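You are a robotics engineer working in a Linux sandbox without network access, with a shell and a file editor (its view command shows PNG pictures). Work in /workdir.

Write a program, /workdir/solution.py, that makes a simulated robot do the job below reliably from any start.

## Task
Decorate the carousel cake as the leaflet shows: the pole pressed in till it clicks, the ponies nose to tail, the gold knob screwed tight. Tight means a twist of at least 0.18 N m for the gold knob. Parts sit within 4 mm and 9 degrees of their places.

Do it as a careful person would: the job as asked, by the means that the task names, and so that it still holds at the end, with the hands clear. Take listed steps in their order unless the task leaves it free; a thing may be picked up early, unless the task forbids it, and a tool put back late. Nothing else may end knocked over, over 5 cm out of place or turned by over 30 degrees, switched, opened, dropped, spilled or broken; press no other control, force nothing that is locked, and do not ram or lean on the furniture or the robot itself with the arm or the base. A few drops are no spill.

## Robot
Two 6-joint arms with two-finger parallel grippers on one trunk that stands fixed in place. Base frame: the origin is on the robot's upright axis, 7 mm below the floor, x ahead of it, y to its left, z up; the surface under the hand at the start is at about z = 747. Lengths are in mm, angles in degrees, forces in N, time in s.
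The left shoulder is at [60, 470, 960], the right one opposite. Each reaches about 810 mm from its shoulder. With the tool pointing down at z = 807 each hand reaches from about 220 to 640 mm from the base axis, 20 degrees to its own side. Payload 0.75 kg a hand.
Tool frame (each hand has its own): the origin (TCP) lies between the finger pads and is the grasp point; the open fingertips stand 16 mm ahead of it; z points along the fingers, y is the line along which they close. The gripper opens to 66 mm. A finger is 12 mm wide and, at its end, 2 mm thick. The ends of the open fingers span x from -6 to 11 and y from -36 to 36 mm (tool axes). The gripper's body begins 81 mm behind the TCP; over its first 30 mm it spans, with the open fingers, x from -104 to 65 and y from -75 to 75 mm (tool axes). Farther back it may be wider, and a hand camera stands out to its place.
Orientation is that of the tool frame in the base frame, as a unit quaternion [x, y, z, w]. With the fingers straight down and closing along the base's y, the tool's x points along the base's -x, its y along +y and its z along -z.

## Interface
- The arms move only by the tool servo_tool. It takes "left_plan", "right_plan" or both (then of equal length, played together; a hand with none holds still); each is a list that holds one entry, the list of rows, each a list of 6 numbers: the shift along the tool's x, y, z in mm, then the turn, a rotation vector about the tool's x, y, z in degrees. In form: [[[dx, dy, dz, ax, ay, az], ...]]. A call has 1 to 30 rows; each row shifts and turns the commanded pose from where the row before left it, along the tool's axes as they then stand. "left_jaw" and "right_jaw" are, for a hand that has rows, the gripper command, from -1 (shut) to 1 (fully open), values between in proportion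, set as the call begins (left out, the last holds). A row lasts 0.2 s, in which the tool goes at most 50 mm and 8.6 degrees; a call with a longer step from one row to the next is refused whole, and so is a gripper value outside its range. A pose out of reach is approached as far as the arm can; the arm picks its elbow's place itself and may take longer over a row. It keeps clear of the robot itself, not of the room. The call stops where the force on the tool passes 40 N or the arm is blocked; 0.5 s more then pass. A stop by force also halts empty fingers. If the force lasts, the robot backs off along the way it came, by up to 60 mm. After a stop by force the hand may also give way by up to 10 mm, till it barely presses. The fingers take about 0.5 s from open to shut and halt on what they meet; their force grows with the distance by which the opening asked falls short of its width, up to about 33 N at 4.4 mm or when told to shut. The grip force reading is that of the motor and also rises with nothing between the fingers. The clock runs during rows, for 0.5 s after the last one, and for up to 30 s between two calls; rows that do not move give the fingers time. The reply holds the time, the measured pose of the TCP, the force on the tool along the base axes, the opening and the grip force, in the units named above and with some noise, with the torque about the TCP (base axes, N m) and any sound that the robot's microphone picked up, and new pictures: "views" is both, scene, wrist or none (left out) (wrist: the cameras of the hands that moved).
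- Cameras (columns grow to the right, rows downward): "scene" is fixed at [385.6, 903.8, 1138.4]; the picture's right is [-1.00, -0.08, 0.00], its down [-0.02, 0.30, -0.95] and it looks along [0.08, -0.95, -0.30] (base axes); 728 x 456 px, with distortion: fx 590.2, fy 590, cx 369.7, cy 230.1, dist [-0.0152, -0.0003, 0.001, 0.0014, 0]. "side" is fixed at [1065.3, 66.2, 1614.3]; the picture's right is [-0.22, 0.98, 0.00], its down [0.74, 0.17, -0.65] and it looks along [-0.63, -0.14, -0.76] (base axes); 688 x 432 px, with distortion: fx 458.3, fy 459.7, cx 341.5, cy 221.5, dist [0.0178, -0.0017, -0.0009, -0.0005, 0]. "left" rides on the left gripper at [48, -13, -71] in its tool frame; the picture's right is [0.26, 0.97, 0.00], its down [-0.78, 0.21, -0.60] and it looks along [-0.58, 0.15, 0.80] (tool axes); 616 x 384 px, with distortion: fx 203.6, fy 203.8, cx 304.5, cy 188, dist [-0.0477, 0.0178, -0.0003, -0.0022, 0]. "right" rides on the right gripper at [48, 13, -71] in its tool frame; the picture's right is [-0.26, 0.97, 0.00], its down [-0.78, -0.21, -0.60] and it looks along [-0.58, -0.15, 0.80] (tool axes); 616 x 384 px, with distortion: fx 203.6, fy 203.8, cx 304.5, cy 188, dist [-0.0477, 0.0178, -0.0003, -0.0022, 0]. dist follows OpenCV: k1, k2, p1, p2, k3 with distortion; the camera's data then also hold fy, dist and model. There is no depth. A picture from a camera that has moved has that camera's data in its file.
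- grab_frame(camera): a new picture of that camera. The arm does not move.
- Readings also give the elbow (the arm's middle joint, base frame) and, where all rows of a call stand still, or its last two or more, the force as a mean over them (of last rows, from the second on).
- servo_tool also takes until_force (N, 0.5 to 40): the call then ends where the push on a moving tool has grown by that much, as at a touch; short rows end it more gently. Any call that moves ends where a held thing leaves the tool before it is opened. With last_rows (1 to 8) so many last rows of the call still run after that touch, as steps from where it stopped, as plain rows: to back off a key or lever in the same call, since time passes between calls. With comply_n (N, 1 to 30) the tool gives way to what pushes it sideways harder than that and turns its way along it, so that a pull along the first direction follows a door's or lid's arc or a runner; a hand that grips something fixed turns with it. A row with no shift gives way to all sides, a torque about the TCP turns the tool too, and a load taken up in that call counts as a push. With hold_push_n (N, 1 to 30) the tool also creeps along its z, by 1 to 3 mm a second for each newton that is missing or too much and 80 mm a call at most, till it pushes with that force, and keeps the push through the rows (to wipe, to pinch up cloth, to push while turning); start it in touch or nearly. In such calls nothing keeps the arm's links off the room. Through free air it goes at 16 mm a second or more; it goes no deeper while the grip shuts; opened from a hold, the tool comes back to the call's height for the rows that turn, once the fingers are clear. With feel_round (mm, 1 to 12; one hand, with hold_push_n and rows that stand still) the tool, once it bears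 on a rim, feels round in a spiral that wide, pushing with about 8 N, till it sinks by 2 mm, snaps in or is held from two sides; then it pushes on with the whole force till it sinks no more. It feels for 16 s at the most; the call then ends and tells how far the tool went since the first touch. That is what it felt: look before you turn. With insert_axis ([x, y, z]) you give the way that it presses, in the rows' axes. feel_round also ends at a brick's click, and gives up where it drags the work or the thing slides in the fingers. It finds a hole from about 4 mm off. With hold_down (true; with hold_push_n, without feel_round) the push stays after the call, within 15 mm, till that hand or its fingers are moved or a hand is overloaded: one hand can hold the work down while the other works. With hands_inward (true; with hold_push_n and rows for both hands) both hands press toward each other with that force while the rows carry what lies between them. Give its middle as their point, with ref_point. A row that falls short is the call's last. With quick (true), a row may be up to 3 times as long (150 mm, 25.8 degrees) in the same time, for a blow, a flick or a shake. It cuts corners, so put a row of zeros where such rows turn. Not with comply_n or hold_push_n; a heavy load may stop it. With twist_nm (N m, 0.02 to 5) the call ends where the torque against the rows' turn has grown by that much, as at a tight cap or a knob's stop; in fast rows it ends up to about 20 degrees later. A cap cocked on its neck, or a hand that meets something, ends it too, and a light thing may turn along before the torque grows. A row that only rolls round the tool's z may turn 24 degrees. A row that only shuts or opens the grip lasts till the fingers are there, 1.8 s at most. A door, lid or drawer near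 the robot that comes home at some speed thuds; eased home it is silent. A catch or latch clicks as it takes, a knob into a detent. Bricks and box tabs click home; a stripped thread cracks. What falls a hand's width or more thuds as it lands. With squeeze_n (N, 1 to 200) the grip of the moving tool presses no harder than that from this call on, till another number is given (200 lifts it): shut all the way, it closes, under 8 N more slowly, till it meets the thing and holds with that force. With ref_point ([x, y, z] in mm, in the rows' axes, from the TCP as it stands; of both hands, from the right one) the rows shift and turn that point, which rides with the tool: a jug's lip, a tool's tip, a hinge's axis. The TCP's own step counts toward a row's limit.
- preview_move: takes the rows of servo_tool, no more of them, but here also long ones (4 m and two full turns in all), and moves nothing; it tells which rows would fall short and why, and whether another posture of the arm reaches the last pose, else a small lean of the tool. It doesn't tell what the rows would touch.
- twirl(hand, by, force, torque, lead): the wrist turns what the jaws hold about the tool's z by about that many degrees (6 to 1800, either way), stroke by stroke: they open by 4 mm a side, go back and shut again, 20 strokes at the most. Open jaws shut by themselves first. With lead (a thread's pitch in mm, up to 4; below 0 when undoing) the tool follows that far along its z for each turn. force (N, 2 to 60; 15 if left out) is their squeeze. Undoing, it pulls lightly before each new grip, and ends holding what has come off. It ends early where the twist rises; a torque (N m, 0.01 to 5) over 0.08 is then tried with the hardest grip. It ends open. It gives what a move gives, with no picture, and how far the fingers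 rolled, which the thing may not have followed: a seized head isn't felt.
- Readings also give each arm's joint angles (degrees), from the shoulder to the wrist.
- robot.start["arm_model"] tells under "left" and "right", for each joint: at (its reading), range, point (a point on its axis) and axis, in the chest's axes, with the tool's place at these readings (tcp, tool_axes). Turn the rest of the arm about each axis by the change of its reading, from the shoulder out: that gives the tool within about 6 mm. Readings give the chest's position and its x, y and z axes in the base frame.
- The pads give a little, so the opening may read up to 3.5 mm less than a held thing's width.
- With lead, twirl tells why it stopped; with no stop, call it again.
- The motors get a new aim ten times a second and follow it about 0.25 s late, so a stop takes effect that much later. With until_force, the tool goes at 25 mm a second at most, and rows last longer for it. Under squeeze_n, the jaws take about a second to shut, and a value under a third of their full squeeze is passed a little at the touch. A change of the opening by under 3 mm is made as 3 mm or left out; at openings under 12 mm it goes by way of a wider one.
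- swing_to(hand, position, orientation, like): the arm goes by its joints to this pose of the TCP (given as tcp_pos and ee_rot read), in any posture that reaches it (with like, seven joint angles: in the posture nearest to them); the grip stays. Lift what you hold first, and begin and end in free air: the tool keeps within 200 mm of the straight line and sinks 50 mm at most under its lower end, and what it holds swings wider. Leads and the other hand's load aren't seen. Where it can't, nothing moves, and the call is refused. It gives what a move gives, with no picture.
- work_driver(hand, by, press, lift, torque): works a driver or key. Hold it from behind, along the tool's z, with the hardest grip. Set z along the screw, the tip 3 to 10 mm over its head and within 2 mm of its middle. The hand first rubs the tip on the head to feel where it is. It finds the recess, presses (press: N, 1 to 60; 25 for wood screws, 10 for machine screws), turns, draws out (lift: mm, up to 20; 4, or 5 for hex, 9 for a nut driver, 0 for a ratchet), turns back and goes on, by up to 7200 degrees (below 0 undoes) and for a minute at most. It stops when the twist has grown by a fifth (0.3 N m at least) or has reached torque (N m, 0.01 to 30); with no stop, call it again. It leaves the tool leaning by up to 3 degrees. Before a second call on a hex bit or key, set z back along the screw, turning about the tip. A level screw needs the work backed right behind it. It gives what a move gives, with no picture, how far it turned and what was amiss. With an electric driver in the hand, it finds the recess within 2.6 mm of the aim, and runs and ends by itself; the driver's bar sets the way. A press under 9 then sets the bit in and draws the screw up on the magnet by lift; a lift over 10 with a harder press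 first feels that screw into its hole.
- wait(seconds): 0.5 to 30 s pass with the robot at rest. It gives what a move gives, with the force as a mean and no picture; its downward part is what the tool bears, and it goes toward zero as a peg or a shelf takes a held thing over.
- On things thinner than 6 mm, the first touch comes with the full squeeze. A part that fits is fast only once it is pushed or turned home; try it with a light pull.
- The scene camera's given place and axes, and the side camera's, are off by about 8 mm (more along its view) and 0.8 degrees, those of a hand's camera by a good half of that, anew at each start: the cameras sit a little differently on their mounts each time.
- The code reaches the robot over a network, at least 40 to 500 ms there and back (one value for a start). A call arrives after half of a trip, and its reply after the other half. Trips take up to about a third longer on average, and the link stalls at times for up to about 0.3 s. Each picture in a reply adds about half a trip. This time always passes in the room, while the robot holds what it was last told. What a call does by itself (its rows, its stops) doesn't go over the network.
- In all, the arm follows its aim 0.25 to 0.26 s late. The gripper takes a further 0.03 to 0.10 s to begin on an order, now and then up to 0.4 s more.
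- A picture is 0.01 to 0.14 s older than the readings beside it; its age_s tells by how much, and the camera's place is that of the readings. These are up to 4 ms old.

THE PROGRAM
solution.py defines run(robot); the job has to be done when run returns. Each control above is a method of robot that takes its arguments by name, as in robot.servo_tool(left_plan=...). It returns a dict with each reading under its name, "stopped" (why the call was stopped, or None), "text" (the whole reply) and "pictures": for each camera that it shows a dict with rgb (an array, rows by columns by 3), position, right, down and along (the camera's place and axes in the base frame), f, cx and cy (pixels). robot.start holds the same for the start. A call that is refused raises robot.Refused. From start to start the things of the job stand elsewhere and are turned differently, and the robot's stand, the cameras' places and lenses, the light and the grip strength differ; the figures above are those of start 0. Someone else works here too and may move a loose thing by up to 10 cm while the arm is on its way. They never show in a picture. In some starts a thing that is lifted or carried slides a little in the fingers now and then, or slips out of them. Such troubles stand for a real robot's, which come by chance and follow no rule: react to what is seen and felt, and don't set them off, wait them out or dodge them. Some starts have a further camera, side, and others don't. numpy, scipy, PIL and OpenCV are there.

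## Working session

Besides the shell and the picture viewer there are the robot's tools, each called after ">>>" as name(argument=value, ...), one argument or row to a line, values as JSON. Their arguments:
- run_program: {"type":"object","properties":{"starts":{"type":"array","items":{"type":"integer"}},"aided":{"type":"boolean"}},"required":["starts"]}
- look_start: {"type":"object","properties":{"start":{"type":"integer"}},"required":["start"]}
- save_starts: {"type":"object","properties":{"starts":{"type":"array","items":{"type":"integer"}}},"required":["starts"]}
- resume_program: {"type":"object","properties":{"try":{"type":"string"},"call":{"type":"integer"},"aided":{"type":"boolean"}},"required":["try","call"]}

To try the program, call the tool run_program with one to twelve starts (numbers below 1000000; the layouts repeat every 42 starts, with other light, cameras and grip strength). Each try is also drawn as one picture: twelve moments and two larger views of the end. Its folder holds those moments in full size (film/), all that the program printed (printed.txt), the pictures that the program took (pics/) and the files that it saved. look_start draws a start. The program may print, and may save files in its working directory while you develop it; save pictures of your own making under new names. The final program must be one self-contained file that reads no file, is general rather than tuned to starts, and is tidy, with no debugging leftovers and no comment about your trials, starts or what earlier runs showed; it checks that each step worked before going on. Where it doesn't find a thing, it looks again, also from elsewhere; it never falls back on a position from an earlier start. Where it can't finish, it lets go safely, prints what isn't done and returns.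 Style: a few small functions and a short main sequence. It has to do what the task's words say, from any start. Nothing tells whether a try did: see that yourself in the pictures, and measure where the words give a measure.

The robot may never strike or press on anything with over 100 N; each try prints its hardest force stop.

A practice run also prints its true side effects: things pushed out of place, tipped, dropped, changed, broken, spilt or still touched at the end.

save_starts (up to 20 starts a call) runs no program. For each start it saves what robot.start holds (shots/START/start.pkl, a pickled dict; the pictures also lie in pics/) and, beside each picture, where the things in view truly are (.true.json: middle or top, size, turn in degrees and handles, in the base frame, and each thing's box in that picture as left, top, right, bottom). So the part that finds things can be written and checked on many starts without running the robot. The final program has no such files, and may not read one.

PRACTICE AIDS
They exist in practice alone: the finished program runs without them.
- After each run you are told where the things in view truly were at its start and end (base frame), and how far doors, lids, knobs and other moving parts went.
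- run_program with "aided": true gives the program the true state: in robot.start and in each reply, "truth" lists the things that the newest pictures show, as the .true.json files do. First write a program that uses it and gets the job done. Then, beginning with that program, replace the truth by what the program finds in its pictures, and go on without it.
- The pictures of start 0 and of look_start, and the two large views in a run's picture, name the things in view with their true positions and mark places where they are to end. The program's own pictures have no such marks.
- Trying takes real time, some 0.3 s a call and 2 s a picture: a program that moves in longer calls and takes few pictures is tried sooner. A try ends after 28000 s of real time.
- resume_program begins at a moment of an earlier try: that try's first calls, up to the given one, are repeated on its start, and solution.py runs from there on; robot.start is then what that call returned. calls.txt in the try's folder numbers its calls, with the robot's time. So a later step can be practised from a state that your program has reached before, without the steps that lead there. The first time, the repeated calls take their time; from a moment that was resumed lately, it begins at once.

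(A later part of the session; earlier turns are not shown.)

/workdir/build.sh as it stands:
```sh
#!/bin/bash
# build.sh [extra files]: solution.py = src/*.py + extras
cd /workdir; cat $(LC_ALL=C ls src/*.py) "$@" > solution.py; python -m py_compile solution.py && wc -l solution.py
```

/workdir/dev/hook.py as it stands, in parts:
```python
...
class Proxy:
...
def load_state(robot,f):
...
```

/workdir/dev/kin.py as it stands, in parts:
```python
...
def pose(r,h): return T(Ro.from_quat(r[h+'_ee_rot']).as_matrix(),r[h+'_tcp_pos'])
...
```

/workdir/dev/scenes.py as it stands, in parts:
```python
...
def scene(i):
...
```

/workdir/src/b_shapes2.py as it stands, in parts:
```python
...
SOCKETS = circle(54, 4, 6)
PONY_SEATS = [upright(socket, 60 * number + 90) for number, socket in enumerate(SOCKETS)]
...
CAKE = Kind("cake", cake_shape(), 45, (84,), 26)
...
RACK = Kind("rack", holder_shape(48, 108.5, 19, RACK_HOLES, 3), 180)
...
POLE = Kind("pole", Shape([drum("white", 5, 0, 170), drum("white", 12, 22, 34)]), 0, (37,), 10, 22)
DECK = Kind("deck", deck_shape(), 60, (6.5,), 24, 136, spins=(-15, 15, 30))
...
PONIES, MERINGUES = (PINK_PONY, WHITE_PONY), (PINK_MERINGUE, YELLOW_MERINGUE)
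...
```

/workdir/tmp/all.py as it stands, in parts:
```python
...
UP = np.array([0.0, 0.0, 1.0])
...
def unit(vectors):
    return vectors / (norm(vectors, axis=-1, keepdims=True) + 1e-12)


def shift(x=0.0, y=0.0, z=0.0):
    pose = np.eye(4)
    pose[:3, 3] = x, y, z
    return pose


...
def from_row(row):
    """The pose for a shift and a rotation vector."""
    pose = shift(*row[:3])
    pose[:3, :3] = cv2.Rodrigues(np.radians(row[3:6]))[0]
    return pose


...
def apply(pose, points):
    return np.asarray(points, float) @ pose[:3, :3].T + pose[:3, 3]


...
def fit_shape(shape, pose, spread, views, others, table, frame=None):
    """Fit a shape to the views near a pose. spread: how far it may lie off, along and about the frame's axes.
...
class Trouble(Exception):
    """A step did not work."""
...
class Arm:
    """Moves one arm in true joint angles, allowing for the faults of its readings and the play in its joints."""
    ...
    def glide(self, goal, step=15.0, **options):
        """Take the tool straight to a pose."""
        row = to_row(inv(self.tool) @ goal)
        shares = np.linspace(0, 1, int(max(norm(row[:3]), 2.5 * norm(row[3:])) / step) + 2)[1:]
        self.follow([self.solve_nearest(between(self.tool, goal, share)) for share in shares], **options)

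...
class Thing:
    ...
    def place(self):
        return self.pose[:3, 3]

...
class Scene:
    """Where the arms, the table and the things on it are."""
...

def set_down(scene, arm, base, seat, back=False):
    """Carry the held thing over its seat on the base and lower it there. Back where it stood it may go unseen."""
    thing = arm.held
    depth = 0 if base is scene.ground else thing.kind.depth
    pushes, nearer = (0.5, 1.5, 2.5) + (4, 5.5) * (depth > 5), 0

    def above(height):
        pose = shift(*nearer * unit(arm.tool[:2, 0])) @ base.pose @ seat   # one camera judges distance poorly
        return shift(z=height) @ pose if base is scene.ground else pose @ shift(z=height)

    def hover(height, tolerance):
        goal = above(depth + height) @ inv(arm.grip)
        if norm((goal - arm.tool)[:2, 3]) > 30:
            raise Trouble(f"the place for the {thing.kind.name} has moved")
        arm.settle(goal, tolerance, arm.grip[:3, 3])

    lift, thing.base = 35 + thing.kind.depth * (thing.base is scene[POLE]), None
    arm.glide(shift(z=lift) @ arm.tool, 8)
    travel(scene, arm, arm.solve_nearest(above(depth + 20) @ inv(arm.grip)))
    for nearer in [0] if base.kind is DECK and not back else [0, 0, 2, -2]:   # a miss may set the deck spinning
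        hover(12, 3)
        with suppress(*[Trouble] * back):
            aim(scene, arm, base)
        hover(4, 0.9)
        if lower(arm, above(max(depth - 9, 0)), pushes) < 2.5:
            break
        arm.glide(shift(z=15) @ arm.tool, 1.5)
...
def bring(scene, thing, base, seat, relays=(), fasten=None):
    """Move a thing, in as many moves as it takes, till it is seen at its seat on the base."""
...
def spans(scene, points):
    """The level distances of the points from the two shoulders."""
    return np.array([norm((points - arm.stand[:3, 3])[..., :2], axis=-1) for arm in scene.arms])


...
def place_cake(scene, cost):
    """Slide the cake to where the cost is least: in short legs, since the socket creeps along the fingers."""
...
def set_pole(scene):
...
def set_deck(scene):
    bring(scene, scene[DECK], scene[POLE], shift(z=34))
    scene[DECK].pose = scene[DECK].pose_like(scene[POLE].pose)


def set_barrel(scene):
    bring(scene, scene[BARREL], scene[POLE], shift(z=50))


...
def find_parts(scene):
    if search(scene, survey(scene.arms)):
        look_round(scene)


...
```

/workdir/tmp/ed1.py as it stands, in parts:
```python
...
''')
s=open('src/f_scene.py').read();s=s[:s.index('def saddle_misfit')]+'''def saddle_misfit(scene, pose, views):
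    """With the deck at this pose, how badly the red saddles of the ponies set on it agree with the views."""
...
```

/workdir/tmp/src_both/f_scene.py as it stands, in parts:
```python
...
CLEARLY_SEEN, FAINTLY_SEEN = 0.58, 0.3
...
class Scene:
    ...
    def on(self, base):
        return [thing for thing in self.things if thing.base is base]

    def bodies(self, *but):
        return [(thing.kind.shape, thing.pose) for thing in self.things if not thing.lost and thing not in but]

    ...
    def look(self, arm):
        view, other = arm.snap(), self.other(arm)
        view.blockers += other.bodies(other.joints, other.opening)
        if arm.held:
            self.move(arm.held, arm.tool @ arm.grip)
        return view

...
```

```bash
cd /workdir && python - <<'E'
from dev.ed import sub
sub('src/i_*','''def set_down(scene, arm, base, seat, back=False):''','''def tip_inward(arm, deck):
    """Tip the held pony toward the pole: leaning outward, it would wedge in its socket when it is lifted."""
    pony, inward = arm.held, unit((deck.place - arm.held.place) * [1, 1, 0])
    angle = np.clip(6 - np.degrees(pony.pose[:3, 2] @ inward), 0, 4.5)
    arm.glide(from_row([*pony.place, *angle * np.cross(UP, inward)]) @ shift(*-pony.place) @ arm.tool)


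def lift_out(scene, arm):
    """Lift the held thing clear of its base. If the deck comes along, lower it again."""
    thing, base, start = arm.held, arm.held.base, arm.tool
    if base is scene[DECK]:
        tip_inward(arm, base)
    thing.base = None
    arm.glide(shift(z=35 + thing.kind.depth * (base is scene[POLE])) @ arm.tool, 8)
    if base is scene[DECK] and deck_has_risen(scene, [scene.look(arm)]):
        thing.base = base
        arm.glide(start, 3, push=1)
        raise Trouble("the deck comes up with the pony")


def set_down(scene, arm, base, seat, back=False):''')
sub('src/i_*','''    lift, thing.base = 35 + thing.kind.depth * (thing.base is scene[POLE]), None
    arm.glide(shift(z=lift) @ arm.tool, 8)
''','''    lift_out(scene, arm)
''')
open('src/f_scene.py','a').write('''

def deck_has_risen(scene, views):
    """Whether the views show the deck well above its seat rather than on it."""
    deck = scene[DECK]
    fits = [fit_shape(DECK.shape, shift(z=rise) @ deck.pose, [1.5, 1.5, 4, 1.2, 1.2, 4], views, scene.bodies(deck),
                      scene.table) for rise in (0, 18, 28)]
    return (max(fits, key=lambda fit: fit[1])[0] - deck.pose)[2, 3] > 12
''')
E
ls dev; cat dev/res*.py 2>/dev/null | head -40; ./lg 073_start184 0 2000 'locate|settle|glide|FOUND|STATE|REPLY|swivel|grasp|moved|follow' | grep -E "pony|barrel" | cut -c1-150
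```

```text
__pycache__
c1.py
c2.py
c3.py
c4.py
c5.py
cal.py
cal2.py
dims.py
dims2.py
dims3.py
drift.py
drop.py
e1.py
e10.py
e11.py
e12.py
e2.py
e3.py
e4.py
e5.py
e6.py
e7.py
e8.py
e9.py
ed.py
entries.py
f1.py
fit1.py
flute.py
gain.py
hook.py
jsim.py
jtune.py
judge.py
kin.py
leaf.py
lib.py
lift0.py
observer.py
p1.py
p2.py
p3.py
p4.py
plot.py
rect.py
replay.py
rest.py
scenes.py
sfm.py
show.py
slide_test.py
stiff.py
strokes.py
sub.py
t1.py
t2.py
t3.py
top.py
weak.py

def run(robot):
    P=Proxy(robot);S=load_state(P,STATE)
    def note(name):
        P.grab_frame(camera='scene');d=S[DECK];E={}
        for p in S.on(d):
            k=norm(apply(d.pose,SOCKETS)-p.place,axis=1).argmin();E[k]='%.1f'%-p.turn_to(d.pose@PONY_SEATS[k])
        print(name,pony_errors(),[E.get(k) for k in range(6)])
    note('start')
    for step in (look_round,line_up_ponies,look_round): step(S);note(step.__name__)
[588] PLAN barrel 2 cost 2.7 right lean 28 h 57 from [371. -416. 745.] to pole [382. 22. 864.] turn 145
[618] DONE barrel [-0.1 -1.1 1.1 -0.5 -1.6 142.4]
[618] PLAN white pony 2 cost 4.2 right lean 35 h 71 from [453. -317. 751.] to deck [406. 69. 854.] turn -122
[641] DONE white pony [0.5 0.4 0.4 -2.8 6.0 -0.4]
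[641] PLAN pink pony 2 cost 2.9 right lean 28 h 71 from [447. -239. 751.] to deck [353. 67. 852.] turn -63
[664] DONE pink pony [0.8 -0.5 0.2 1.4 1.7 -0.1]
[664] PLAN pink pony 2 cost 2.8 right lean 21 h 70 from [440. -161. 751.] to deck [436. 24. 852.] turn 179
[684] PLAN pink pony 1 cost 1.8 right lean 28 h 71 from [435. 22. 853.] to deck [436. 21. 852.] turn -3
[694] DONE pink pony [0.7 -0.0 1.0 1.4 4.8 -0.4]
[694] PLAN white pony 2 cost 2.7 right lean 14 h 70 from [510. -312. 751.] to deck [328. 21. 853.] turn -4
[722] DONE white pony [0.4 -0.7 0.5 -0.9 6.3 1.4]
[722] PLAN white pony 2 cost 2.7 right lean 7 h 70 from [496. -156. 751.] to deck [409. -25. 852.] turn 114
[744] DONE white pony [1.8 0. 0.8 -1.6 3.1 -0.3]
[744] PLAN pink pony 2 cost 2.7 right lean 21 h 70 from [503. -234. 751.] to deck [356. -26. 852.] turn 56
[766] DONE pink pony [0.8 0.1 0.8 0.3 1.4 1.4]
```

```bash
cd /workdir && cat > dev/lift1.py <<'E'

N=[0];_TIP=tip_inward;_RISEN=deck_has_risen
def true_lean(p):
    t=min((t for t in TRUE[0] if 'pony' in t['name']),key=lambda t:norm(np.array(t['centre'])[:2]-p.place[:2]));d=[t for t in TRUE[0] if 'deck' in t['name']][0]
    return (norm((np.array(t['centre'])-d['centre'])[:2])-54)*1.55
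def tip_inward(arm,deck):
    N[0]+=1;pony,inward=arm.held,unit((deck.place-arm.held.place)*[1,1,0]);seen=-np.degrees(pony.pose[:3,2]@inward)
    print(arm.name[0],'out %.0f/%.0f'%(seen,true_lean(pony)),'FORCED'*(N[0]%3==1),end=' ')
    if N[0]%3!=1: return _TIP(arm,deck)
    arm.glide(from_row([*pony.place,*(true_lean(pony)-12)*np.cross(UP,inward)])@shift(*-pony.place)@arm.tool,5)
def deck_has_risen(S,V):
    SEEN.clear();r=_RISEN(S,V);print(r,np.array(SEEN),[int(t['centre'][2]) for t in TRUE[0] if 'deck' in t['name']]);return r
def run(robot):
    P=Proxy(robot);S=Scene([Arm(P,'left',1),Arm(P,'right',-1)]);find_parts(S);home=S[CAKE].place
    place_cake(S,lambda p:spans(S,p).max(0)+100*np.maximum(norm(p-home,axis=1)-36,0))
    set_pole(S);set_deck(S);set_barrel(S);deck=S[DECK]
    order=list(np.argsort(-norm(apply(deck.pose,SOCKETS)-S[RACK].place+[200,0,0],axis=1)))
    pony=min((t for t in S.things if t.kind in PONIES),key=lambda t:spans(S,t.place).min())
    for k in range(12):
        s=(order[-1]+k*(1 if k<6 else -1))%6;bring(S,pony,deck,PONY_SEATS[s],[PONY_SEATS[r] for r in order[-3:] if r!=s])
E
./build.sh dev/hook.py dev/lift1.py
```

```text
1876 solution.py
```

>>> run_program(
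  starts=[31,34],
  aided=true,
)

```text
start 31: the program crashed; ended at 812 s after 409 calls; force stops 0; side effects: fair meringue on the floor; picture: runs/079_start31/film.png
truly, at the start (base frame, mm): carousel ring cake middle [494.0, 7.0, 791.0], turned -88.0 degrees; carousel deck middle [525.0, 271.0, 754.0], turned -77.0 degrees; carousel barrel middle [626.0, -433.0, 782.0], turned 123.0 degrees; white sugar pony middle [660.0, -202.0, 791.0], turned -89.0 degrees; pink sugar pony middle [605.0, -280.0, 791.0], turned -89.0 degrees; white sugar pony middle [662.0, -358.0, 791.0], turned -89.0 degrees; pink sugar pony middle [661.0, -280.0, 791.0], turned -89.0 degrees; white sugar pony middle [606.0, -358.0, 791.0], turned -89.0 degrees; pink sugar pony middle [604.0, -202.0, 791.0], turned -89.0 degrees; striped canopy middle [333.0, 248.0, 764.0], turned -90.0 degrees; blue flag middle [520.0, 411.0, 777.0], turned -117.0 degrees; pink meringue middle [320.0, -138.0, 760.0], turned -20.0 degrees; yellow meringue middle [515.0, -211.0, 760.0], turned 44.0 degrees; pink meringue middle [393.0, -216.0, 760.0], turned -139.0 degrees; yellow meringue middle [399.0, -333.0, 760.0], turned -145.0 degrees; pink meringue middle [467.0, -224.0, 760.0], turned -142.0 degrees
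truly, at the end (base frame, mm): carousel ring cake middle [382.0, -70.0, 791.0], turned -151.0 degrees; carousel deck middle [382.0, -70.0, 856.0], turned 109.0 degrees; carousel barrel middle [382.0, -69.0, 900.0], turned 149.0 degrees; white sugar pony middle [661.0, -202.0, 791.0], turned -89.0 degrees; pink sugar pony middle [606.0, -280.0, 791.0], turned -89.0 degrees; white sugar pony middle [663.0, -358.0, 791.0], turned -89.0 degrees; pink sugar pony middle [662.0, -280.0, 791.0], turned -89.0 degrees; white sugar pony middle [415.0, -73.0, 871.0], turned 30.0 degrees; pink sugar pony middle [605.0, -203.0, 791.0], turned -89.0 degrees; striped canopy middle [333.0, 248.0, 764.0], turned -90.0 degrees; blue flag middle [520.0, 411.0, 777.0], turned -116.0 degrees; pink meringue middle [-165.0, -298.0, 16.0], turned -136.0 degrees; yellow meringue middle [515.0, -211.0, 760.0], turned 44.0 degrees; pink meringue middle [392.0, -221.0, 760.0], turned -133.0 degrees; yellow meringue middle [399.0, -333.0, 760.0], turned -145.0 degrees; pink meringue middle [467.0, -224.0, 760.0], turned -142.0 degrees
r out 4/4 FORCED False [0.39 0.26 0.04] [861]
Looking again: the deck is not where it should be.
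Traceback (most recent call last):
  File "solution.py", line 1432, in looking_again
    yield
  File "solution.py", line 1475, in bring
    move(scene, arm, thing, grip, holder, pose, holder is base and fasten)
    ~~~~^^^^^^^^^^^^^^^^^^^^^^^^^^^^^^^^^^^^^^^^^^^^^^^^^^^^^^^^^^^^^^^^^^
  File "solution.py", line 1817, in g
    r=f(*a,**k);after(r,*a,**k);return r
  File "solution.py", line 1449, in move
    set_down(scene, arm, base, seat)
    ~~~~~~~~^^^^^^^^^^^^^^^^^^^^^^^^
  File "solution.py", line 1369, in set_down
    aim(scene, arm, base)
    ~~~^^^^^^^^^^^^^^^^^^
  File "solution.py", line 1314, in aim
    check(scene, base, views)
    ~~~~~^^^^^^^^^^^^^^^^^^^^
  File "solution.py", line 1260, in check
    raise Trouble(f"the {thing.kind.name} is not where it should be")
<run_path>.Trouble: the deck is not where it should be

During handling of the above exception, another exception occurred:

Traceback (most recent call last):
  File "solution.py", line 1876, in run
    s=(order[-1]+k*(1 if k<6 else -1))%6;bring(S,pony,deck,PONY_SEATS[s],[PONY_SEATS[r] for r in order[-3:] if r!=s])
                                         ~~~~~^^^^^^^^^^^^^^^^^^^^^^^^^^^^^^^^^^^^^^^^^^^^^^^^^^^^^^^^^^^^^^^^^^^^^^^
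  File "solution.py", line 1817, in g
    r=f(*a,**k);after(r,*a,**k);return r
  File "solution.py", line 1474, in bring
    with looking_again(scene):
         ~~~~~~~~~~~~~^^^^^^^
  File "solution.py", line 1435, in looking_again
    look_round(scene)
    ~~~~~~~~~~^^^^^^^
  File "solution.py", line 1817, in g
    r=f(*a,**k);after(r,*a,**k);return r
  File "solution.py", line 1425, in look_round
    raise Trouble(f"the {lost[0].kind.name} is nowhere to be seen")
<run_path>.Trouble: the pink meringue is nowhere to be seen

start 34: the program ran to its end; ended at 1326 s after 761 calls; force stops 0; side effects: none; picture: runs/079_start34/film.png
truly, at the start (base frame, mm): carousel ring cake middle [489.0, 34.0, 777.0], turned -84.0 degrees; carousel deck middle [572.0, 303.0, 741.0], turned -72.0 degrees; carousel barrel middle [370.0, -479.0, 768.0], turned -124.0 degrees; white sugar pony middle [631.0, -151.0, 777.0], turned -84.0 degrees; pink sugar pony middle [584.0, -235.0, 777.0], turned -84.0 degrees; white sugar pony middle [648.0, -306.0, 777.0], turned -84.0 degrees; pink sugar pony middle [639.0, -229.0, 777.0], turned -84.0 degrees; white sugar pony middle [592.0, -312.0, 777.0], turned -84.0 degrees; pink sugar pony middle [575.0, -157.0, 777.0], turned -84.0 degrees; striped canopy middle [381.0, 281.0, 750.0], turned -86.0 degrees; blue flag middle [495.0, 432.0, 764.0], turned -113.0 degrees; pink meringue middle [495.0, -153.0, 747.0], turned -102.0 degrees; yellow meringue middle [440.0, -423.0, 747.0], turned -90.0 degrees; pink meringue middle [521.0, -316.0, 747.0], turned 155.0 degrees; yellow meringue middle [416.0, -289.0, 747.0], turned -25.0 degrees; pink meringue middle [459.0, -361.0, 747.0], turned 40.0 degrees
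truly, at the end (base frame, mm): carousel ring cake middle [455.0, 24.0, 777.0], turned -84.0 degrees; carousel deck middle [454.0, 25.0, 843.0], turned -95.0 degrees; carousel barrel middle [454.0, 24.0, 886.0], turned -150.0 degrees; white sugar pony middle [631.0, -151.0, 777.0], turned -84.0 degrees; pink sugar pony middle [584.0, -235.0, 777.0], turned -84.0 degrees; white sugar pony middle [648.0, -306.0, 777.0], turned -84.0 degrees; pink sugar pony middle [639.0, -229.0, 777.0], turned -84.0 degrees; white sugar pony middle [501.0, -4.0, 878.0], turned 52.0 degrees; pink sugar pony middle [575.0, -157.0, 777.0], turned -84.0 degrees; striped canopy middle [381.0, 281.0, 750.0], turned -86.0 degrees; blue flag middle [495.0, 432.0, 764.0], turned -113.0 degrees; pink meringue middle [495.0, -153.0, 747.0], turned -102.0 degrees; yellow meringue middle [440.0, -423.0, 747.0], turned -90.0 degrees; pink meringue middle [521.0, -316.0, 747.0], turned 155.0 degrees; yellow meringue middle [416.0, -289.0, 747.0], turned -25.0 degrees; pink meringue middle [459.0, -361.0, 747.0], turned 40.0 degrees
r out -2/-1 FORCED True [0.3  0.9  0.88] [870]
Looking again: the deck comes up with the pony.
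r out -1/-2  False [0.94 0.93 0.52] [843]
r out 0/-0  False [0.95 0.95 0.92] [843]
l out 5/5 FORCED True [0.3  0.91 0.91] [875]
Looking again: the deck comes up with the pony.
l out 4/3  False [0.98 0.97 0.47] [843]
l out -0/-1  False [0.92 0.94 0.28] [843]
r out 1/2 FORCED True [0.87 0.86 0.82] [868]
Looking again: the deck comes up with the pony.
r out 3/2  False [0.91 0.9  0.26] [843]
r out -1/1  False [0.91 0.92 0.93] [843]
r out 1/1 FORCED True [0.05 0.54 0.91] [874]
Looking again: the deck comes up with the pony.
r out 2/4  False [0.93 0.88 0.89] [843]
l out -3/-3  False [0.91 0.92 0.27] [843]
l out 1/2 FORCED True [0.61 0.89 0.87] [867]
Looking again: the deck comes up with the pony.
l out 1/1  False [0.95 0.93 0.2 ] [843]
l out 1/2  False [0.95 0.96 0.08] [843]
l out 1/3 FORCED False [0.96 0.95 0.93] [843]
```

```bash
cd /workdir && ./lg 079_start31 0 2000 'FOUND|STATE|settle' | grep -n -A22 "PLAN white pony" | tail -48 | cut -c1-190
```

```text
71:[203] PLAN white pony 2 cost 2.8 right lean 21 h 70 from [609. -359. 752.] to deck [440. -44. 854.] turn 62
72-[205] locate white pony 1 seen 0.9 d [0.6 0.5 0.3] dtilt 0.5 at [609.3 -358.2 752.2] tilt 3.1 yaw -89.8
73-[210] grasp opening 3.6
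74-[211] glide {} err [-0.8 -0.3 -2.3] F [1.3, -0.5, -5.5] open 3.6
75-[216] locate white pony 1 seen 0.7 d [1.3 1.2 0.5] dtilt 0.7 at [441.7 -43.2 878.8] tilt 0.9 yaw -27.5
76-[216] locate deck 1 seen 0.9 d [0.5 -0.2 -0.8] dtilt 0.5 at [466.1 3.2 847.8] tilt 0.3 yaw 1.7
77-[221] glide {'push': 0.5} err [-0.0 -0.1 2.1] F [2.4, 3.5, 4.1] open 3.6
78-[222] glide {'push': 1.5} err [-0.6 -1.2 -3.4] F [-12.8, -10.0, -2.4] open 3.4
79-[223] glide {'push': 0.5} err [0.5 -0.5 -1.6] F [13.1, 13.4, 1.4] open 3.4
80-[224] locate white pony 1 seen 0.7 d [0.0 -0.0 0.3] dtilt 0.3 at [441.1 -44.6 850.6] tilt 0.3 yaw -28.1
81-[224] locate deck 1 seen 0.9 d [-0.2 0.2 -0.9] dtilt 1.7 at [465.9 3.4 847.7] tilt 1.5 yaw 2.1
82-[226] glide {} err [-0.5 -1.9 -3.7] F [-0.8, 0.0, -5.6] open 15.4
83-[227] locate deck 1 seen 0.9 d [0.0 0.4 -1.1] dtilt 1.7 at [466.0 3.8 847.6] tilt 0.3 yaw 2.2
84-[227] locate white pony 1 seen 0.8 d [0.0 -0.4 -0.6] dtilt 7.2 at [440.8 -44.2 852.0] tilt 6.9 yaw -27.9
85-[227] moved white pony [0.6 0.2 -2.3 3.7 5.6 0.0]
86-[227] DONE white pony [0.2 -0.3 0.3 3.5 6.1 -0.2]
87:[227] PLAN white pony 2 cost 2.8 right lean 21 h 70 from [441. -44. 852.] to deck [495. -42. 852.] turn 60
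88-[229] locate white pony 1 seen 0.9 d [-0.6 0.5 -0.3] dtilt 1.0 at [440.1 -43.7 852.3] tilt 7.8 yaw -27.4
89-[233] grasp opening 3.6
90-[234] glide {} err [-1.6 2.5 -2.9] F [8.4, 13.0, -0.8] open 3.6
91-[235] DECK truly -122
92-[235] glide {} err [-7.2 -7.7 -24.1] F [1.7, 3.4, -15.6] open 3.8
93-[237] REPLY servo_tool {'heard': 'thud, thud'} None
94-[237] DECK truly 109
95-[240] locate white pony 1 seen 0.3 d [-5.5 -9.9 0.3] dtilt 6.4 at [489.7 -51.4 877.4] tilt 6.5 yaw 13.8
96-[240] locate deck 1 seen 0.0 FAILED d [-3.3 0.5 0.5] dtilt 0.6 at [462.6 4.3 849.2] tilt 0.3 yaw 13.4
97-[240] TROUBLE the deck is not where it should be
98-[241] glide {} err [0.0 0.5 0.5] F [-15.8, -13.5, -4.6] open 3.6
99-[250] locate white pony 1 seen 0.1 FAILED d [0.9 -11.7 0.3] dtilt 7.9 at [440.2 -60.7 873.5] tilt 6.2 yaw -19.3
100-[250] locate deck 1 seen 0.0 FAILED d [4.4 -6.5 -0.1] dtilt 0.7 at [470.4 -2.7 848.5] tilt 0.9 yaw 17.1
101-[250] TROUBLE the deck is not where it should be
102-[258] glide {'push': 0.5} err [6.6 5.7 13.4] F [7.6, 3.8, 23.9] open 3.6
103-[259] glide {'push': 1.5} err [6.8 5.8 13.1] F [7.6, 3.9, 21.6] open 3.6
104-[260] glide {'push': 2.5} err [6.7 5.6 12.9] F [5.5, 2.0, 22.0] open 3.6
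105-[261] glide {'push': 4} err [6.2 5.0 12.4] F [4.9, 0.1, 22.8] open 3.6
106-[262] glide {'push': 5.5} err [5.9 5.0 12.3] F [2.9, -0.8, 23.7] open 3.6
107-[263] glide {} err [-4.2 -3.1 -15.4] F [0.7, -0.7, -2.1] open 3.6
108-[270] locate white pony 1 seen 0.1 FAILED d [2.4 -10.6 1.2] dtilt 7.0 at [443.8 -57.1 877.9] tilt 4.4 yaw -17.9
109-[270] locate deck 1 seen 0.0 FAILED d [-0.8 2.1 0.3] dtilt 2.6 at [465.1 5.9 849.0] tilt 2.4 yaw -5.3
```

```bash
cd /workdir && python - <<'E'
from dev.ed import sub
s=open('src/f_scene.py').read();s=s[:s.index('def deck_has_risen')]+'''def clear_of_deck(scene, pony, views):
    """Whether the views show the deck with its sockets below the foot of the lifted pony."""
    deck = scene[DECK]
    fits = [fit_shape(DECK.shape, shift(z=rise) @ deck.pose, [1.5, 1.5, 4, 1.2, 1.2, 4], views, scene.bodies(deck),
                      scene.table) for rise in (0, 18, 28)]
    pose, seen = max(fits, key=lambda fit: fit[1])
    return seen > CLEARLY_SEEN and (pony.pose - pose)[2, 3] > 17
'''
open('src/f_scene.py','w').write(s)
sub('src/i_*','deck_has_risen(scene, [scene.look(arm)])','not clear_of_deck(scene, thing, [scene.look(arm)])')
s=open('dev/lift1.py').read().replace('deck_has_risen','clear_of_deck').replace('(S,V)','(S,p,V)')
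s=s[:s.index('def run')]+'''def run(robot):
    P=Proxy(robot);S=load_state(P,'/workdir/runs/079_start31/state_227.pkl');deck=S[DECK];pony=S.on(deck)[0]
    order=list(np.argsort(-norm(apply(deck.pose,SOCKETS)-S[RACK].place+[200,0,0],axis=1)))
    for k in range(1,14):
        s=(order[-1]+k*(1 if k<7 else -1))%6;bring(S,pony,deck,PONY_SEATS[s],[PONY_SEATS[r] for r in order[-3:] if r!=s])
'''
open('dev/lift1.py','w').write(s)
E
./build.sh dev/hook.py dev/lift1.py; ls runs/079_start31/state_227.pkl
```

```text
1874 solution.py
runs/079_start31/state_227.pkl
```

>>> resume_program(
  try="079_start31",
  call=227,
  aided=true,
)

```text
start 31: the program ran to its end; ended at 1861 s after 767 calls; force stops 0; side effects: none; picture: runs/080_start31/film.png
truly, at the start (base frame, mm): carousel ring cake middle [494.0, 7.0, 791.0], turned -88.0 degrees; carousel deck middle [525.0, 271.0, 754.0], turned -77.0 degrees; carousel barrel middle [626.0, -433.0, 782.0], turned 123.0 degrees; white sugar pony middle [660.0, -202.0, 791.0], turned -89.0 degrees; pink sugar pony middle [605.0, -280.0, 791.0], turned -89.0 degrees; white sugar pony middle [662.0, -358.0, 791.0], turned -89.0 degrees; pink sugar pony middle [661.0, -280.0, 791.0], turned -89.0 degrees; white sugar pony middle [606.0, -358.0, 791.0], turned -89.0 degrees; pink sugar pony middle [604.0, -202.0, 791.0], turned -89.0 degrees; striped canopy middle [333.0, 248.0, 764.0], turned -90.0 degrees; blue flag middle [520.0, 411.0, 777.0], turned -117.0 degrees; pink meringue middle [320.0, -138.0, 760.0], turned -20.0 degrees; yellow meringue middle [515.0, -211.0, 760.0], turned 44.0 degrees; pink meringue middle [393.0, -216.0, 760.0], turned -139.0 degrees; yellow meringue middle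 [399.0, -333.0, 760.0], turned -145.0 degrees; pink meringue middle [467.0, -224.0, 760.0], turned -142.0 degrees
truly, at the end (base frame, mm): carousel ring cake middle [452.0, 3.0, 791.0], turned -87.0 degrees; carousel deck middle [452.0, 3.0, 856.0], turned -95.0 degrees; carousel barrel middle [452.0, 3.0, 900.0], turned 140.0 degrees; white sugar pony middle [661.0, -202.0, 791.0], turned -89.0 degrees; pink sugar pony middle [606.0, -280.0, 791.0], turned -89.0 degrees; white sugar pony middle [663.0, -358.0, 791.0], turned -89.0 degrees; pink sugar pony middle [662.0, -280.0, 791.0], turned -89.0 degrees; white sugar pony middle [408.0, -24.0, 892.0], turned -64.0 degrees; pink sugar pony middle [605.0, -203.0, 791.0], turned -89.0 degrees; striped canopy middle [333.0, 248.0, 764.0], turned -90.0 degrees; blue flag middle [520.0, 411.0, 777.0], turned -116.0 degrees; pink meringue middle [320.0, -138.0, 760.0], turned -20.0 degrees; yellow meringue middle [515.0, -211.0, 760.0], turned 44.0 degrees; pink meringue middle [393.0, -216.0, 760.0], turned -139.0 degrees; yellow meringue middle [399.0, -333.0, 760.0], turned -145.0 degrees; pink meringue middle [467.0, -224.0, 760.0], turned -142.0 degrees
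r out 4/3 FORCED False [0.38 0.85 0.94] [877]
Looking again: the deck comes up with the pony.
r out 4/4  True [0.92 0.92 0.05] [856]
r out 4/4  True [0.88 0.85 0.03] [856]
l out 4/4 FORCED False [0.55 0.93 0.94] [881]
Looking again: the deck comes up with the pony.
l out 2/1  True [0.96 0.97 0.82] [856]
l out 1/1  True [0.97 0.97 0.92] [856]
r out 2/3 FORCED False [0.74 0.87 0.88] [882]
Looking again: the deck comes up with the pony.
r out 4/3  True [0.88 0.89 0.25] [856]
r out 0/-0  True [0.92 0.93 0.93] [856]
r out -1/-2 FORCED False [0.06 0.65 0.94] [886]
Looking again: the deck comes up with the pony.
r out 0/-1  True [0.94 0.94 0.96] [856]
r out -0/-0  True [0.93 0.92 0.94] [856]
l out 2/3 FORCED False [0.4  0.91 0.89] [876]
Looking again: the deck comes up with the pony.
l out 1/2  True [0.95 0.94 0.05] [856]
l out 2/2  True [0.95 0.96 0.22] [856]
l out 3/2 FORCED False [0.56 0.97 0.96] [875]
Looking again: the deck comes up with the pony.
l out 9/8  True [0.94 0.94 0.17] [856]
r out 1/1  True [0.95 0.94 0.95] [856]
r out 4/4 FORCED False [0.88 0.97 0.96] [883]
Looking again: the deck comes up with the pony.
r out 2/1  True [0.87 0.89 0.11] [856]
r out 2/2  True [0.94 0.96 0.93] [856]
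```

```bash
cd /workdir && ./build.sh && cp solution.py tmp/final_v2.py && grep -c -E "pickle|truth" solution.py
```

```text
1756 solution.py
0
```

>>> run_program(
  starts=[36,37,38,39,40,41],
  aided=false,
)

```text
start 36: the program ran to its end; ended at 2286 s after 1191 calls; force stops 0; side effects: none; picture: runs/081_start36/film.png
truly, at the start (base frame, mm): carousel ring cake middle [517.0, -47.0, 786.0], turned -95.0 degrees; carousel deck middle [614.0, 201.0, 749.0], turned -85.0 degrees; carousel barrel middle [403.0, -558.0, 777.0], turned -155.0 degrees; white sugar pony middle [585.0, -290.0, 786.0], turned -93.0 degrees; pink sugar pony middle [526.0, -365.0, 786.0], turned -93.0 degrees; white sugar pony middle [578.0, -446.0, 786.0], turned -93.0 degrees; pink sugar pony middle [582.0, -368.0, 786.0], turned -93.0 degrees; white sugar pony middle [522.0, -443.0, 786.0], turned -93.0 degrees; pink sugar pony middle [529.0, -287.0, 786.0], turned -93.0 degrees; striped canopy middle [404.0, 233.0, 759.0], turned -94.0 degrees; blue flag middle [744.0, 320.0, 772.0], turned -100.0 degrees; pink meringue middle [453.0, -383.0, 755.0], turned -99.0 degrees; yellow meringue middle [389.0, -232.0, 755.0], turned -72.0 degrees; pink meringue middle [294.0, -375.0, 755.0], turned -135.0 degrees; yellow meringue middle [324.0, -216.0, 755.0], turned 89.0 degrees; pink meringue middle [473.0, -238.0, 755.0], turned 110.0 degrees
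truly, at the end (base frame, mm): carousel ring cake middle [492.0, -18.0, 786.0], turned -95.0 degrees; carousel deck middle [492.0, -18.0, 851.0], turned -107.0 degrees; carousel barrel middle [492.0, -18.0, 895.0], turned 119.0 degrees; white sugar pony middle [482.0, -69.0, 886.0], turned -17.0 degrees; pink sugar pony middle [508.0, 38.0, 886.0], turned 164.0 degrees; white sugar pony middle [456.0, 25.0, 887.0], turned -135.0 degrees; pink sugar pony middle [438.0, -36.0, 886.0], turned -77.0 degrees; white sugar pony middle [546.0, -1.0, 886.0], turned 105.0 degrees; pink sugar pony middle [534.0, -56.0, 886.0], turned 40.0 degrees; striped canopy middle [491.0, -18.0, 949.0], turned -56.0 degrees; blue flag middle [743.0, 320.0, 772.0], turned -100.0 degrees; pink meringue middle [528.0, -136.0, 767.0], turned 116.0 degrees; yellow meringue middle [549.0, 90.0, 767.0], turned 137.0 degrees; pink meringue middle [609.0, 18.0, 767.0], turned 78.0 degrees; yellow meringue middle [601.0, -76.0, 767.0], turned 47.0 degrees; pink meringue middle [374.0, -55.0, 767.0], turned 57.0 degrees
Looking again: the left arm stopped in row 4 (left hand): the held thing left the tool; the commanded pose is now the measured one.
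Stopped: no hand can bring the flag to its place. Not done: set flag, fill rings

start 37: the program ran to its end; ended at 1725 s after 1069 calls; force stops 0; side effects: none; picture: runs/081_start37/film.png
truly, at the start (base frame, mm): carousel ring cake middle [493.0, -125.0, 782.0], turned -88.0 degrees; carousel deck middle [579.0, 146.0, 745.0], turned -67.0 degrees; carousel barrel middle [672.0, -558.0, 773.0], turned 50.0 degrees; white sugar pony middle [594.0, -331.0, 782.0], turned -90.0 degrees; pink sugar pony middle [538.0, -409.0, 782.0], turned -90.0 degrees; white sugar pony middle [593.0, -487.0, 782.0], turned -90.0 degrees; pink sugar pony middle [594.0, -409.0, 782.0], turned -90.0 degrees; white sugar pony middle [538.0, -487.0, 782.0], turned -90.0 degrees; pink sugar pony middle [538.0, -331.0, 782.0], turned -90.0 degrees; striped canopy middle [369.0, 157.0, 755.0], turned -74.0 degrees; blue flag middle [564.0, 281.0, 768.0], turned -94.0 degrees; pink meringue middle [407.0, -455.0, 751.0], turned 42.0 degrees; yellow meringue middle [387.0, -575.0, 751.0], turned -168.0 degrees; pink meringue middle [699.0, -413.0, 751.0], turned -32.0 degrees; yellow meringue middle [417.0, -342.0, 751.0], turned -74.0 degrees; pink meringue middle [433.0, -508.0, 751.0], turned 14.0 degrees
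truly, at the end (base frame, mm): carousel ring cake middle [464.0, -108.0, 782.0], turned -90.0 degrees; carousel deck middle [464.0, -107.0, 847.0], turned -163.0 degrees; carousel barrel middle [464.0, -107.0, 891.0], turned 49.0 degrees; white sugar pony middle [456.0, -159.0, 882.0], turned -15.0 degrees; pink sugar pony middle [471.0, -56.0, 882.0], turned 169.0 degrees; white sugar pony middle [423.0, -76.0, 882.0], turned -135.0 degrees; pink sugar pony middle [416.0, -127.0, 882.0], turned -71.0 degrees; white sugar pony middle [512.0, -88.0, 882.0], turned 108.0 degrees; pink sugar pony middle [508.0, -143.0, 882.0], turned 45.0 degrees; striped canopy middle [464.0, -108.0, 945.0], turned -61.0 degrees; blue flag middle [464.0, -123.0, 1002.0], turned -89.0 degrees; pink meringue middle [578.0, -62.0, 763.0], turned 97.0 degrees; yellow meringue middle [512.0, 6.0, 763.0], turned -158.0 degrees; pink meringue middle [419.0, 5.0, 763.0], turned 6.0 degrees; yellow meringue middle [416.0, -221.0, 763.0], turned 97.0 degrees; pink meringue middle [510.0, -221.0, 763.0], turned -107.0 degrees
The cake is decorated.

start 38: the program ran to its end; ended at 1968 s after 1131 calls; force stops 0; side effects: none; picture: runs/081_start38/film.png
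truly, at the start (base frame, mm): carousel ring cake middle [478.0, -4.0, 791.0], turned -86.0 degrees; carousel deck middle [534.0, 270.0, 754.0], turned -81.0 degrees; carousel barrel middle [467.0, -356.0, 782.0], turned -128.0 degrees; white sugar pony middle [617.0, -194.0, 791.0], turned -81.0 degrees; pink sugar pony middle [575.0, -280.0, 791.0], turned -81.0 degrees; white sugar pony middle [643.0, -348.0, 791.0], turned -81.0 degrees; pink sugar pony middle [630.0, -271.0, 791.0], turned -81.0 degrees; white sugar pony middle [587.0, -357.0, 791.0], turned -81.0 degrees; pink sugar pony middle [562.0, -203.0, 791.0], turned -81.0 degrees; striped canopy middle [347.0, 245.0, 764.0], turned -84.0 degrees; blue flag middle [540.0, 401.0, 778.0], turned -85.0 degrees; pink meringue middle [328.0, -194.0, 760.0], turned 22.0 degrees; yellow meringue middle [403.0, -317.0, 760.0], turned 104.0 degrees; pink meringue middle [392.0, -200.0, 760.0], turned 1.0 degrees; yellow meringue middle [408.0, -388.0, 760.0], turned 74.0 degrees; pink meringue middle [451.0, -197.0, 760.0], turned -136.0 degrees
truly, at the end (base frame, mm): carousel ring cake middle [438.0, 1.0, 791.0], turned -86.0 degrees; carousel deck middle [439.0, 2.0, 857.0], turned -31.0 degrees; carousel barrel middle [438.0, 1.0, 900.0], turned -23.0 degrees; white sugar pony middle [443.0, -55.0, 892.0], turned -3.0 degrees; pink sugar pony middle [443.0, 53.0, 892.0], turned 176.0 degrees; white sugar pony middle [392.0, 24.0, 892.0], turned -119.0 degrees; pink sugar pony middle [396.0, -28.0, 892.0], turned -58.0 degrees; white sugar pony middle [490.0, 31.0, 892.0], turned 121.0 degrees; pink sugar pony middle [489.0, -23.0, 892.0], turned 62.0 degrees; striped canopy middle [438.0, 1.0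, 954.0], turned 132.0 degrees; blue flag middle [440.0, -14.0, 1011.0], turned -85.0 degrees; pink meringue middle [328.0, -53.0, 772.0], turned -110.0 degrees; yellow meringue middle [397.0, -115.0, 772.0], turned -79.0 degrees; pink meringue middle [549.0, 56.0, 772.0], turned -132.0 degrees; yellow meringue middle [555.0, -39.0, 772.0], turned 85.0 degrees; pink meringue middle [384.0, 110.0, 772.0], turned 112.0 degrees
The cake is decorated.

start 39: the program ran to its end; ended at 2554 s after 1442 calls; force stops 0; side effects: none; picture: runs/081_start39/film.png
truly, at the start (base frame, mm): carousel ring cake middle [519.0, -49.0, 778.0], turned -88.0 degrees; carousel deck middle [594.0, 205.0, 742.0], turned -177.0 degrees; carousel barrel middle [412.0, -408.0, 769.0], turned 80.0 degrees; white sugar pony middle [656.0, -242.0, 778.0], turned -91.0 degrees; pink sugar pony middle [598.0, -319.0, 778.0], turned -91.0 degrees; white sugar pony middle [653.0, -398.0, 778.0], turned -91.0 degrees; pink sugar pony middle [654.0, -320.0, 778.0], turned -91.0 degrees; white sugar pony middle [597.0, -397.0, 778.0], turned -91.0 degrees; pink sugar pony middle [600.0, -241.0, 778.0], turned -91.0 degrees; striped canopy middle [411.0, 197.0, 751.0], turned -99.0 degrees; blue flag middle [713.0, 360.0, 765.0], turned -57.0 degrees; pink meringue middle [520.0, -416.0, 748.0], turned 90.0 degrees; yellow meringue middle [334.0, -361.0, 748.0], turned 112.0 degrees; pink meringue middle [496.0, -231.0, 748.0], turned 137.0 degrees; yellow meringue middle [334.0, -144.0, 748.0], turned -34.0 degrees; pink meringue middle [335.0, -84.0, 748.0], turned -37.0 degrees
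truly, at the end (base frame, mm): carousel ring cake middle [550.0, -49.0, 778.0], turned -100.0 degrees; carousel deck middle [549.0, -48.0, 844.0], turned -130.0 degrees; carousel barrel middle [436.0, -444.0, 747.0], turned -20.0 degrees; white sugar pony middle [656.0, -242.0, 778.0], turned -91.0 degrees; pink sugar pony middle [598.0, -319.0, 778.0], turned -91.0 degrees; white sugar pony middle [653.0, -398.0, 778.0], turned -91.0 degrees; pink sugar pony middle [654.0, -320.0, 778.0], turned -91.0 degrees; white sugar pony middle [597.0, -397.0, 778.0], turned -91.0 degrees; pink sugar pony middle [600.0, -241.0, 778.0], turned -91.0 degrees; striped canopy middle [411.0, 197.0, 751.0], turned -99.0 degrees; blue flag middle [714.0, 359.0, 765.0], turned -56.0 degrees; pink meringue middle [522.0, 70.0, 760.0], turned 126.0 degrees; yellow meringue middle [653.0, -114.0, 760.0], turned -2.0 degrees; pink meringue middle [576.0, -168.0, 760.0], turned 139.0 degrees; yellow meringue middle [484.0, -153.0, 760.0], turned -140.0 degrees; pink meringue middle [430.0, -76.0, 760.0], turned 14.0 degrees
Looking again: the pink meringue does not go into its place.
Looking again: the pink meringue does not go into its place.
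Looking again: the right arm is held back.
Looking again: the pole is not where it should be.
Looking again: the pole is not where it should be.
Looking again: the pole is not where it should be.
Looking again: the pole is not where it should be.
Looking again: the pole is not where it should be.
Looking again: the pole is not where it should be.
Looking again: the pole is not where it should be.
Looking again: the pole is not where it should be.
Looking again: the pole is not where it should be.
Stopped: the barrel is not in its place. Not done: set barrel, set ponies, line up ponies, set canopy, screw knob, tighten knob, set flag, fill rings

start 40: the program ran to its end; ended at 2156 s after 1167 calls; force stops 0; side effects: none; picture: runs/081_start40/film.png
truly, at the start (base frame, mm): carousel ring cake middle [492.0, -72.0, 794.0], turned -94.0 degrees; carousel deck middle [594.0, 197.0, 758.0], turned -80.0 degrees; carousel barrel middle [649.0, -421.0, 785.0], turned 178.0 degrees; white sugar pony middle [559.0, -291.0, 794.0], turned -95.0 degrees; pink sugar pony middle [496.0, -364.0, 794.0], turned -95.0 degrees; white sugar pony middle [545.0, -446.0, 794.0], turned -95.0 degrees; pink sugar pony middle [551.0, -369.0, 794.0], turned -95.0 degrees; white sugar pony middle [489.0, -441.0, 794.0], turned -95.0 degrees; pink sugar pony middle [503.0, -286.0, 794.0], turned -95.0 degrees; striped canopy middle [388.0, 182.0, 768.0], turned -92.0 degrees; blue flag middle [529.0, 335.0, 781.0], turned -104.0 degrees; pink meringue middle [379.0, -251.0, 764.0], turned -98.0 degrees; yellow meringue middle [330.0, -314.0, 764.0], turned -139.0 degrees; pink meringue middle [713.0, -360.0, 764.0], turned 95.0 degrees; yellow meringue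 middle [300.0, -261.0, 764.0], turned 123.0 degrees; pink meringue middle [291.0, -104.0, 764.0], turned -2.0 degrees
truly, at the end (base frame, mm): carousel ring cake middle [478.0, -46.0, 794.0], turned -94.0 degrees; carousel deck middle [479.0, -46.0, 860.0], turned -92.0 degrees; carousel barrel middle [479.0, -46.0, 904.0], turned -166.0 degrees; white sugar pony middle [477.0, -105.0, 895.0], turned -5.0 degrees; pink sugar pony middle [480.0, 13.0, 895.0], turned 176.0 degrees; white sugar pony middle [437.0, -16.0, 895.0], turned -120.0 degrees; pink sugar pony middle [431.0, -76.0, 895.0], turned -62.0 degrees; white sugar pony middle [526.0, -15.0, 895.0], turned 116.0 degrees; pink sugar pony middle [525.0, -69.0, 895.0], turned 56.0 degrees; striped canopy middle [478.0, -46.0, 957.0], turned 130.0 degrees; blue flag middle [476.0, -61.0, 1015.0], turned -95.0 degrees; pink meringue middle [595.0, -8.0, 776.0], turned -44.0 degrees; yellow meringue middle [588.0, -102.0, 776.0], turned 95.0 degrees; pink meringue middle [440.0, 70.0, 776.0], turned -127.0 degrees; yellow meringue middle [422.0, -156.0, 776.0], turned -102.0 degrees; pink meringue middle [361.0, -84.0, 776.0], turned -162.0 degrees
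Looking again: the left arm stopped in row 5 (left hand): the held thing left the tool; the commanded pose is now the measured one.
The cake is decorated.

start 41: the program ran to its end; ended at 1973 s after 1157 calls; force stops 0; side effects: none; picture: runs/081_start41/film.png
truly, at the start (base frame, mm): carousel ring cake middle [497.0, -51.0, 777.0], turned -85.0 degrees; carousel deck middle [557.0, 214.0, 740.0], turned -92.0 degrees; carousel barrel middle [333.0, -366.0, 768.0], turned 77.0 degrees; white sugar pony middle [607.0, -258.0, 777.0], turned -85.0 degrees; pink sugar pony middle [557.0, -340.0, 777.0], turned -85.0 degrees; white sugar pony middle [619.0, -413.0, 777.0], turned -85.0 degrees; pink sugar pony middle [613.0, -336.0, 777.0], turned -85.0 degrees; white sugar pony middle [564.0, -418.0, 777.0], turned -85.0 degrees; pink sugar pony middle [551.0, -262.0, 777.0], turned -85.0 degrees; striped canopy middle [359.0, 182.0, 750.0], turned -86.0 degrees; blue flag middle [635.0, 338.0, 764.0], turned -88.0 degrees; pink meringue middle [429.0, -399.0, 746.0], turned 88.0 degrees; yellow meringue middle [411.0, -305.0, 746.0], turned 95.0 degrees; pink meringue middle [722.0, -387.0, 746.0], turned -48.0 degrees; yellow meringue middle [295.0, 57.0, 746.0], turned -173.0 degrees; pink meringue middle [433.0, -252.0, 746.0], turned -61.0 degrees
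truly, at the end (base frame, mm): carousel ring cake middle [466.0, -30.0, 777.0], turned -92.0 degrees; carousel deck middle [466.0, -30.0, 843.0], turned -147.0 degrees; carousel barrel middle [466.0, -30.0, 886.0], turned -176.0 degrees; white sugar pony middle [474.0, -87.0, 878.0], turned 1.0 degrees; pink sugar pony middle [467.0, 21.0, 878.0], turned -179.0 degrees; white sugar pony middle [418.0, -11.0, 878.0], turned -118.0 degrees; pink sugar pony middle [422.0, -65.0, 878.0], turned -57.0 degrees; white sugar pony middle [515.0, 2.0, 878.0], turned 123.0 degrees; pink sugar pony middle [519.0, -52.0, 878.0], turned 62.0 degrees; striped canopy middle [466.0, -30.0, 940.0], turned 133.0 degrees; blue flag middle [466.0, -45.0, 997.0], turned -90.0 degrees; pink meringue middle [508.0, -145.0, 758.0], turned -59.0 degrees; yellow meringue middle [577.0, -81.0, 758.0], turned -17.0 degrees; pink meringue middle [423.0, 84.0, 758.0], turned 168.0 degrees; yellow meringue middle [415.0, -142.0, 758.0], turned 174.0 degrees; pink meringue middle [351.0, -74.0, 758.0], turned 73.0 degrees
The cake is decorated.
```

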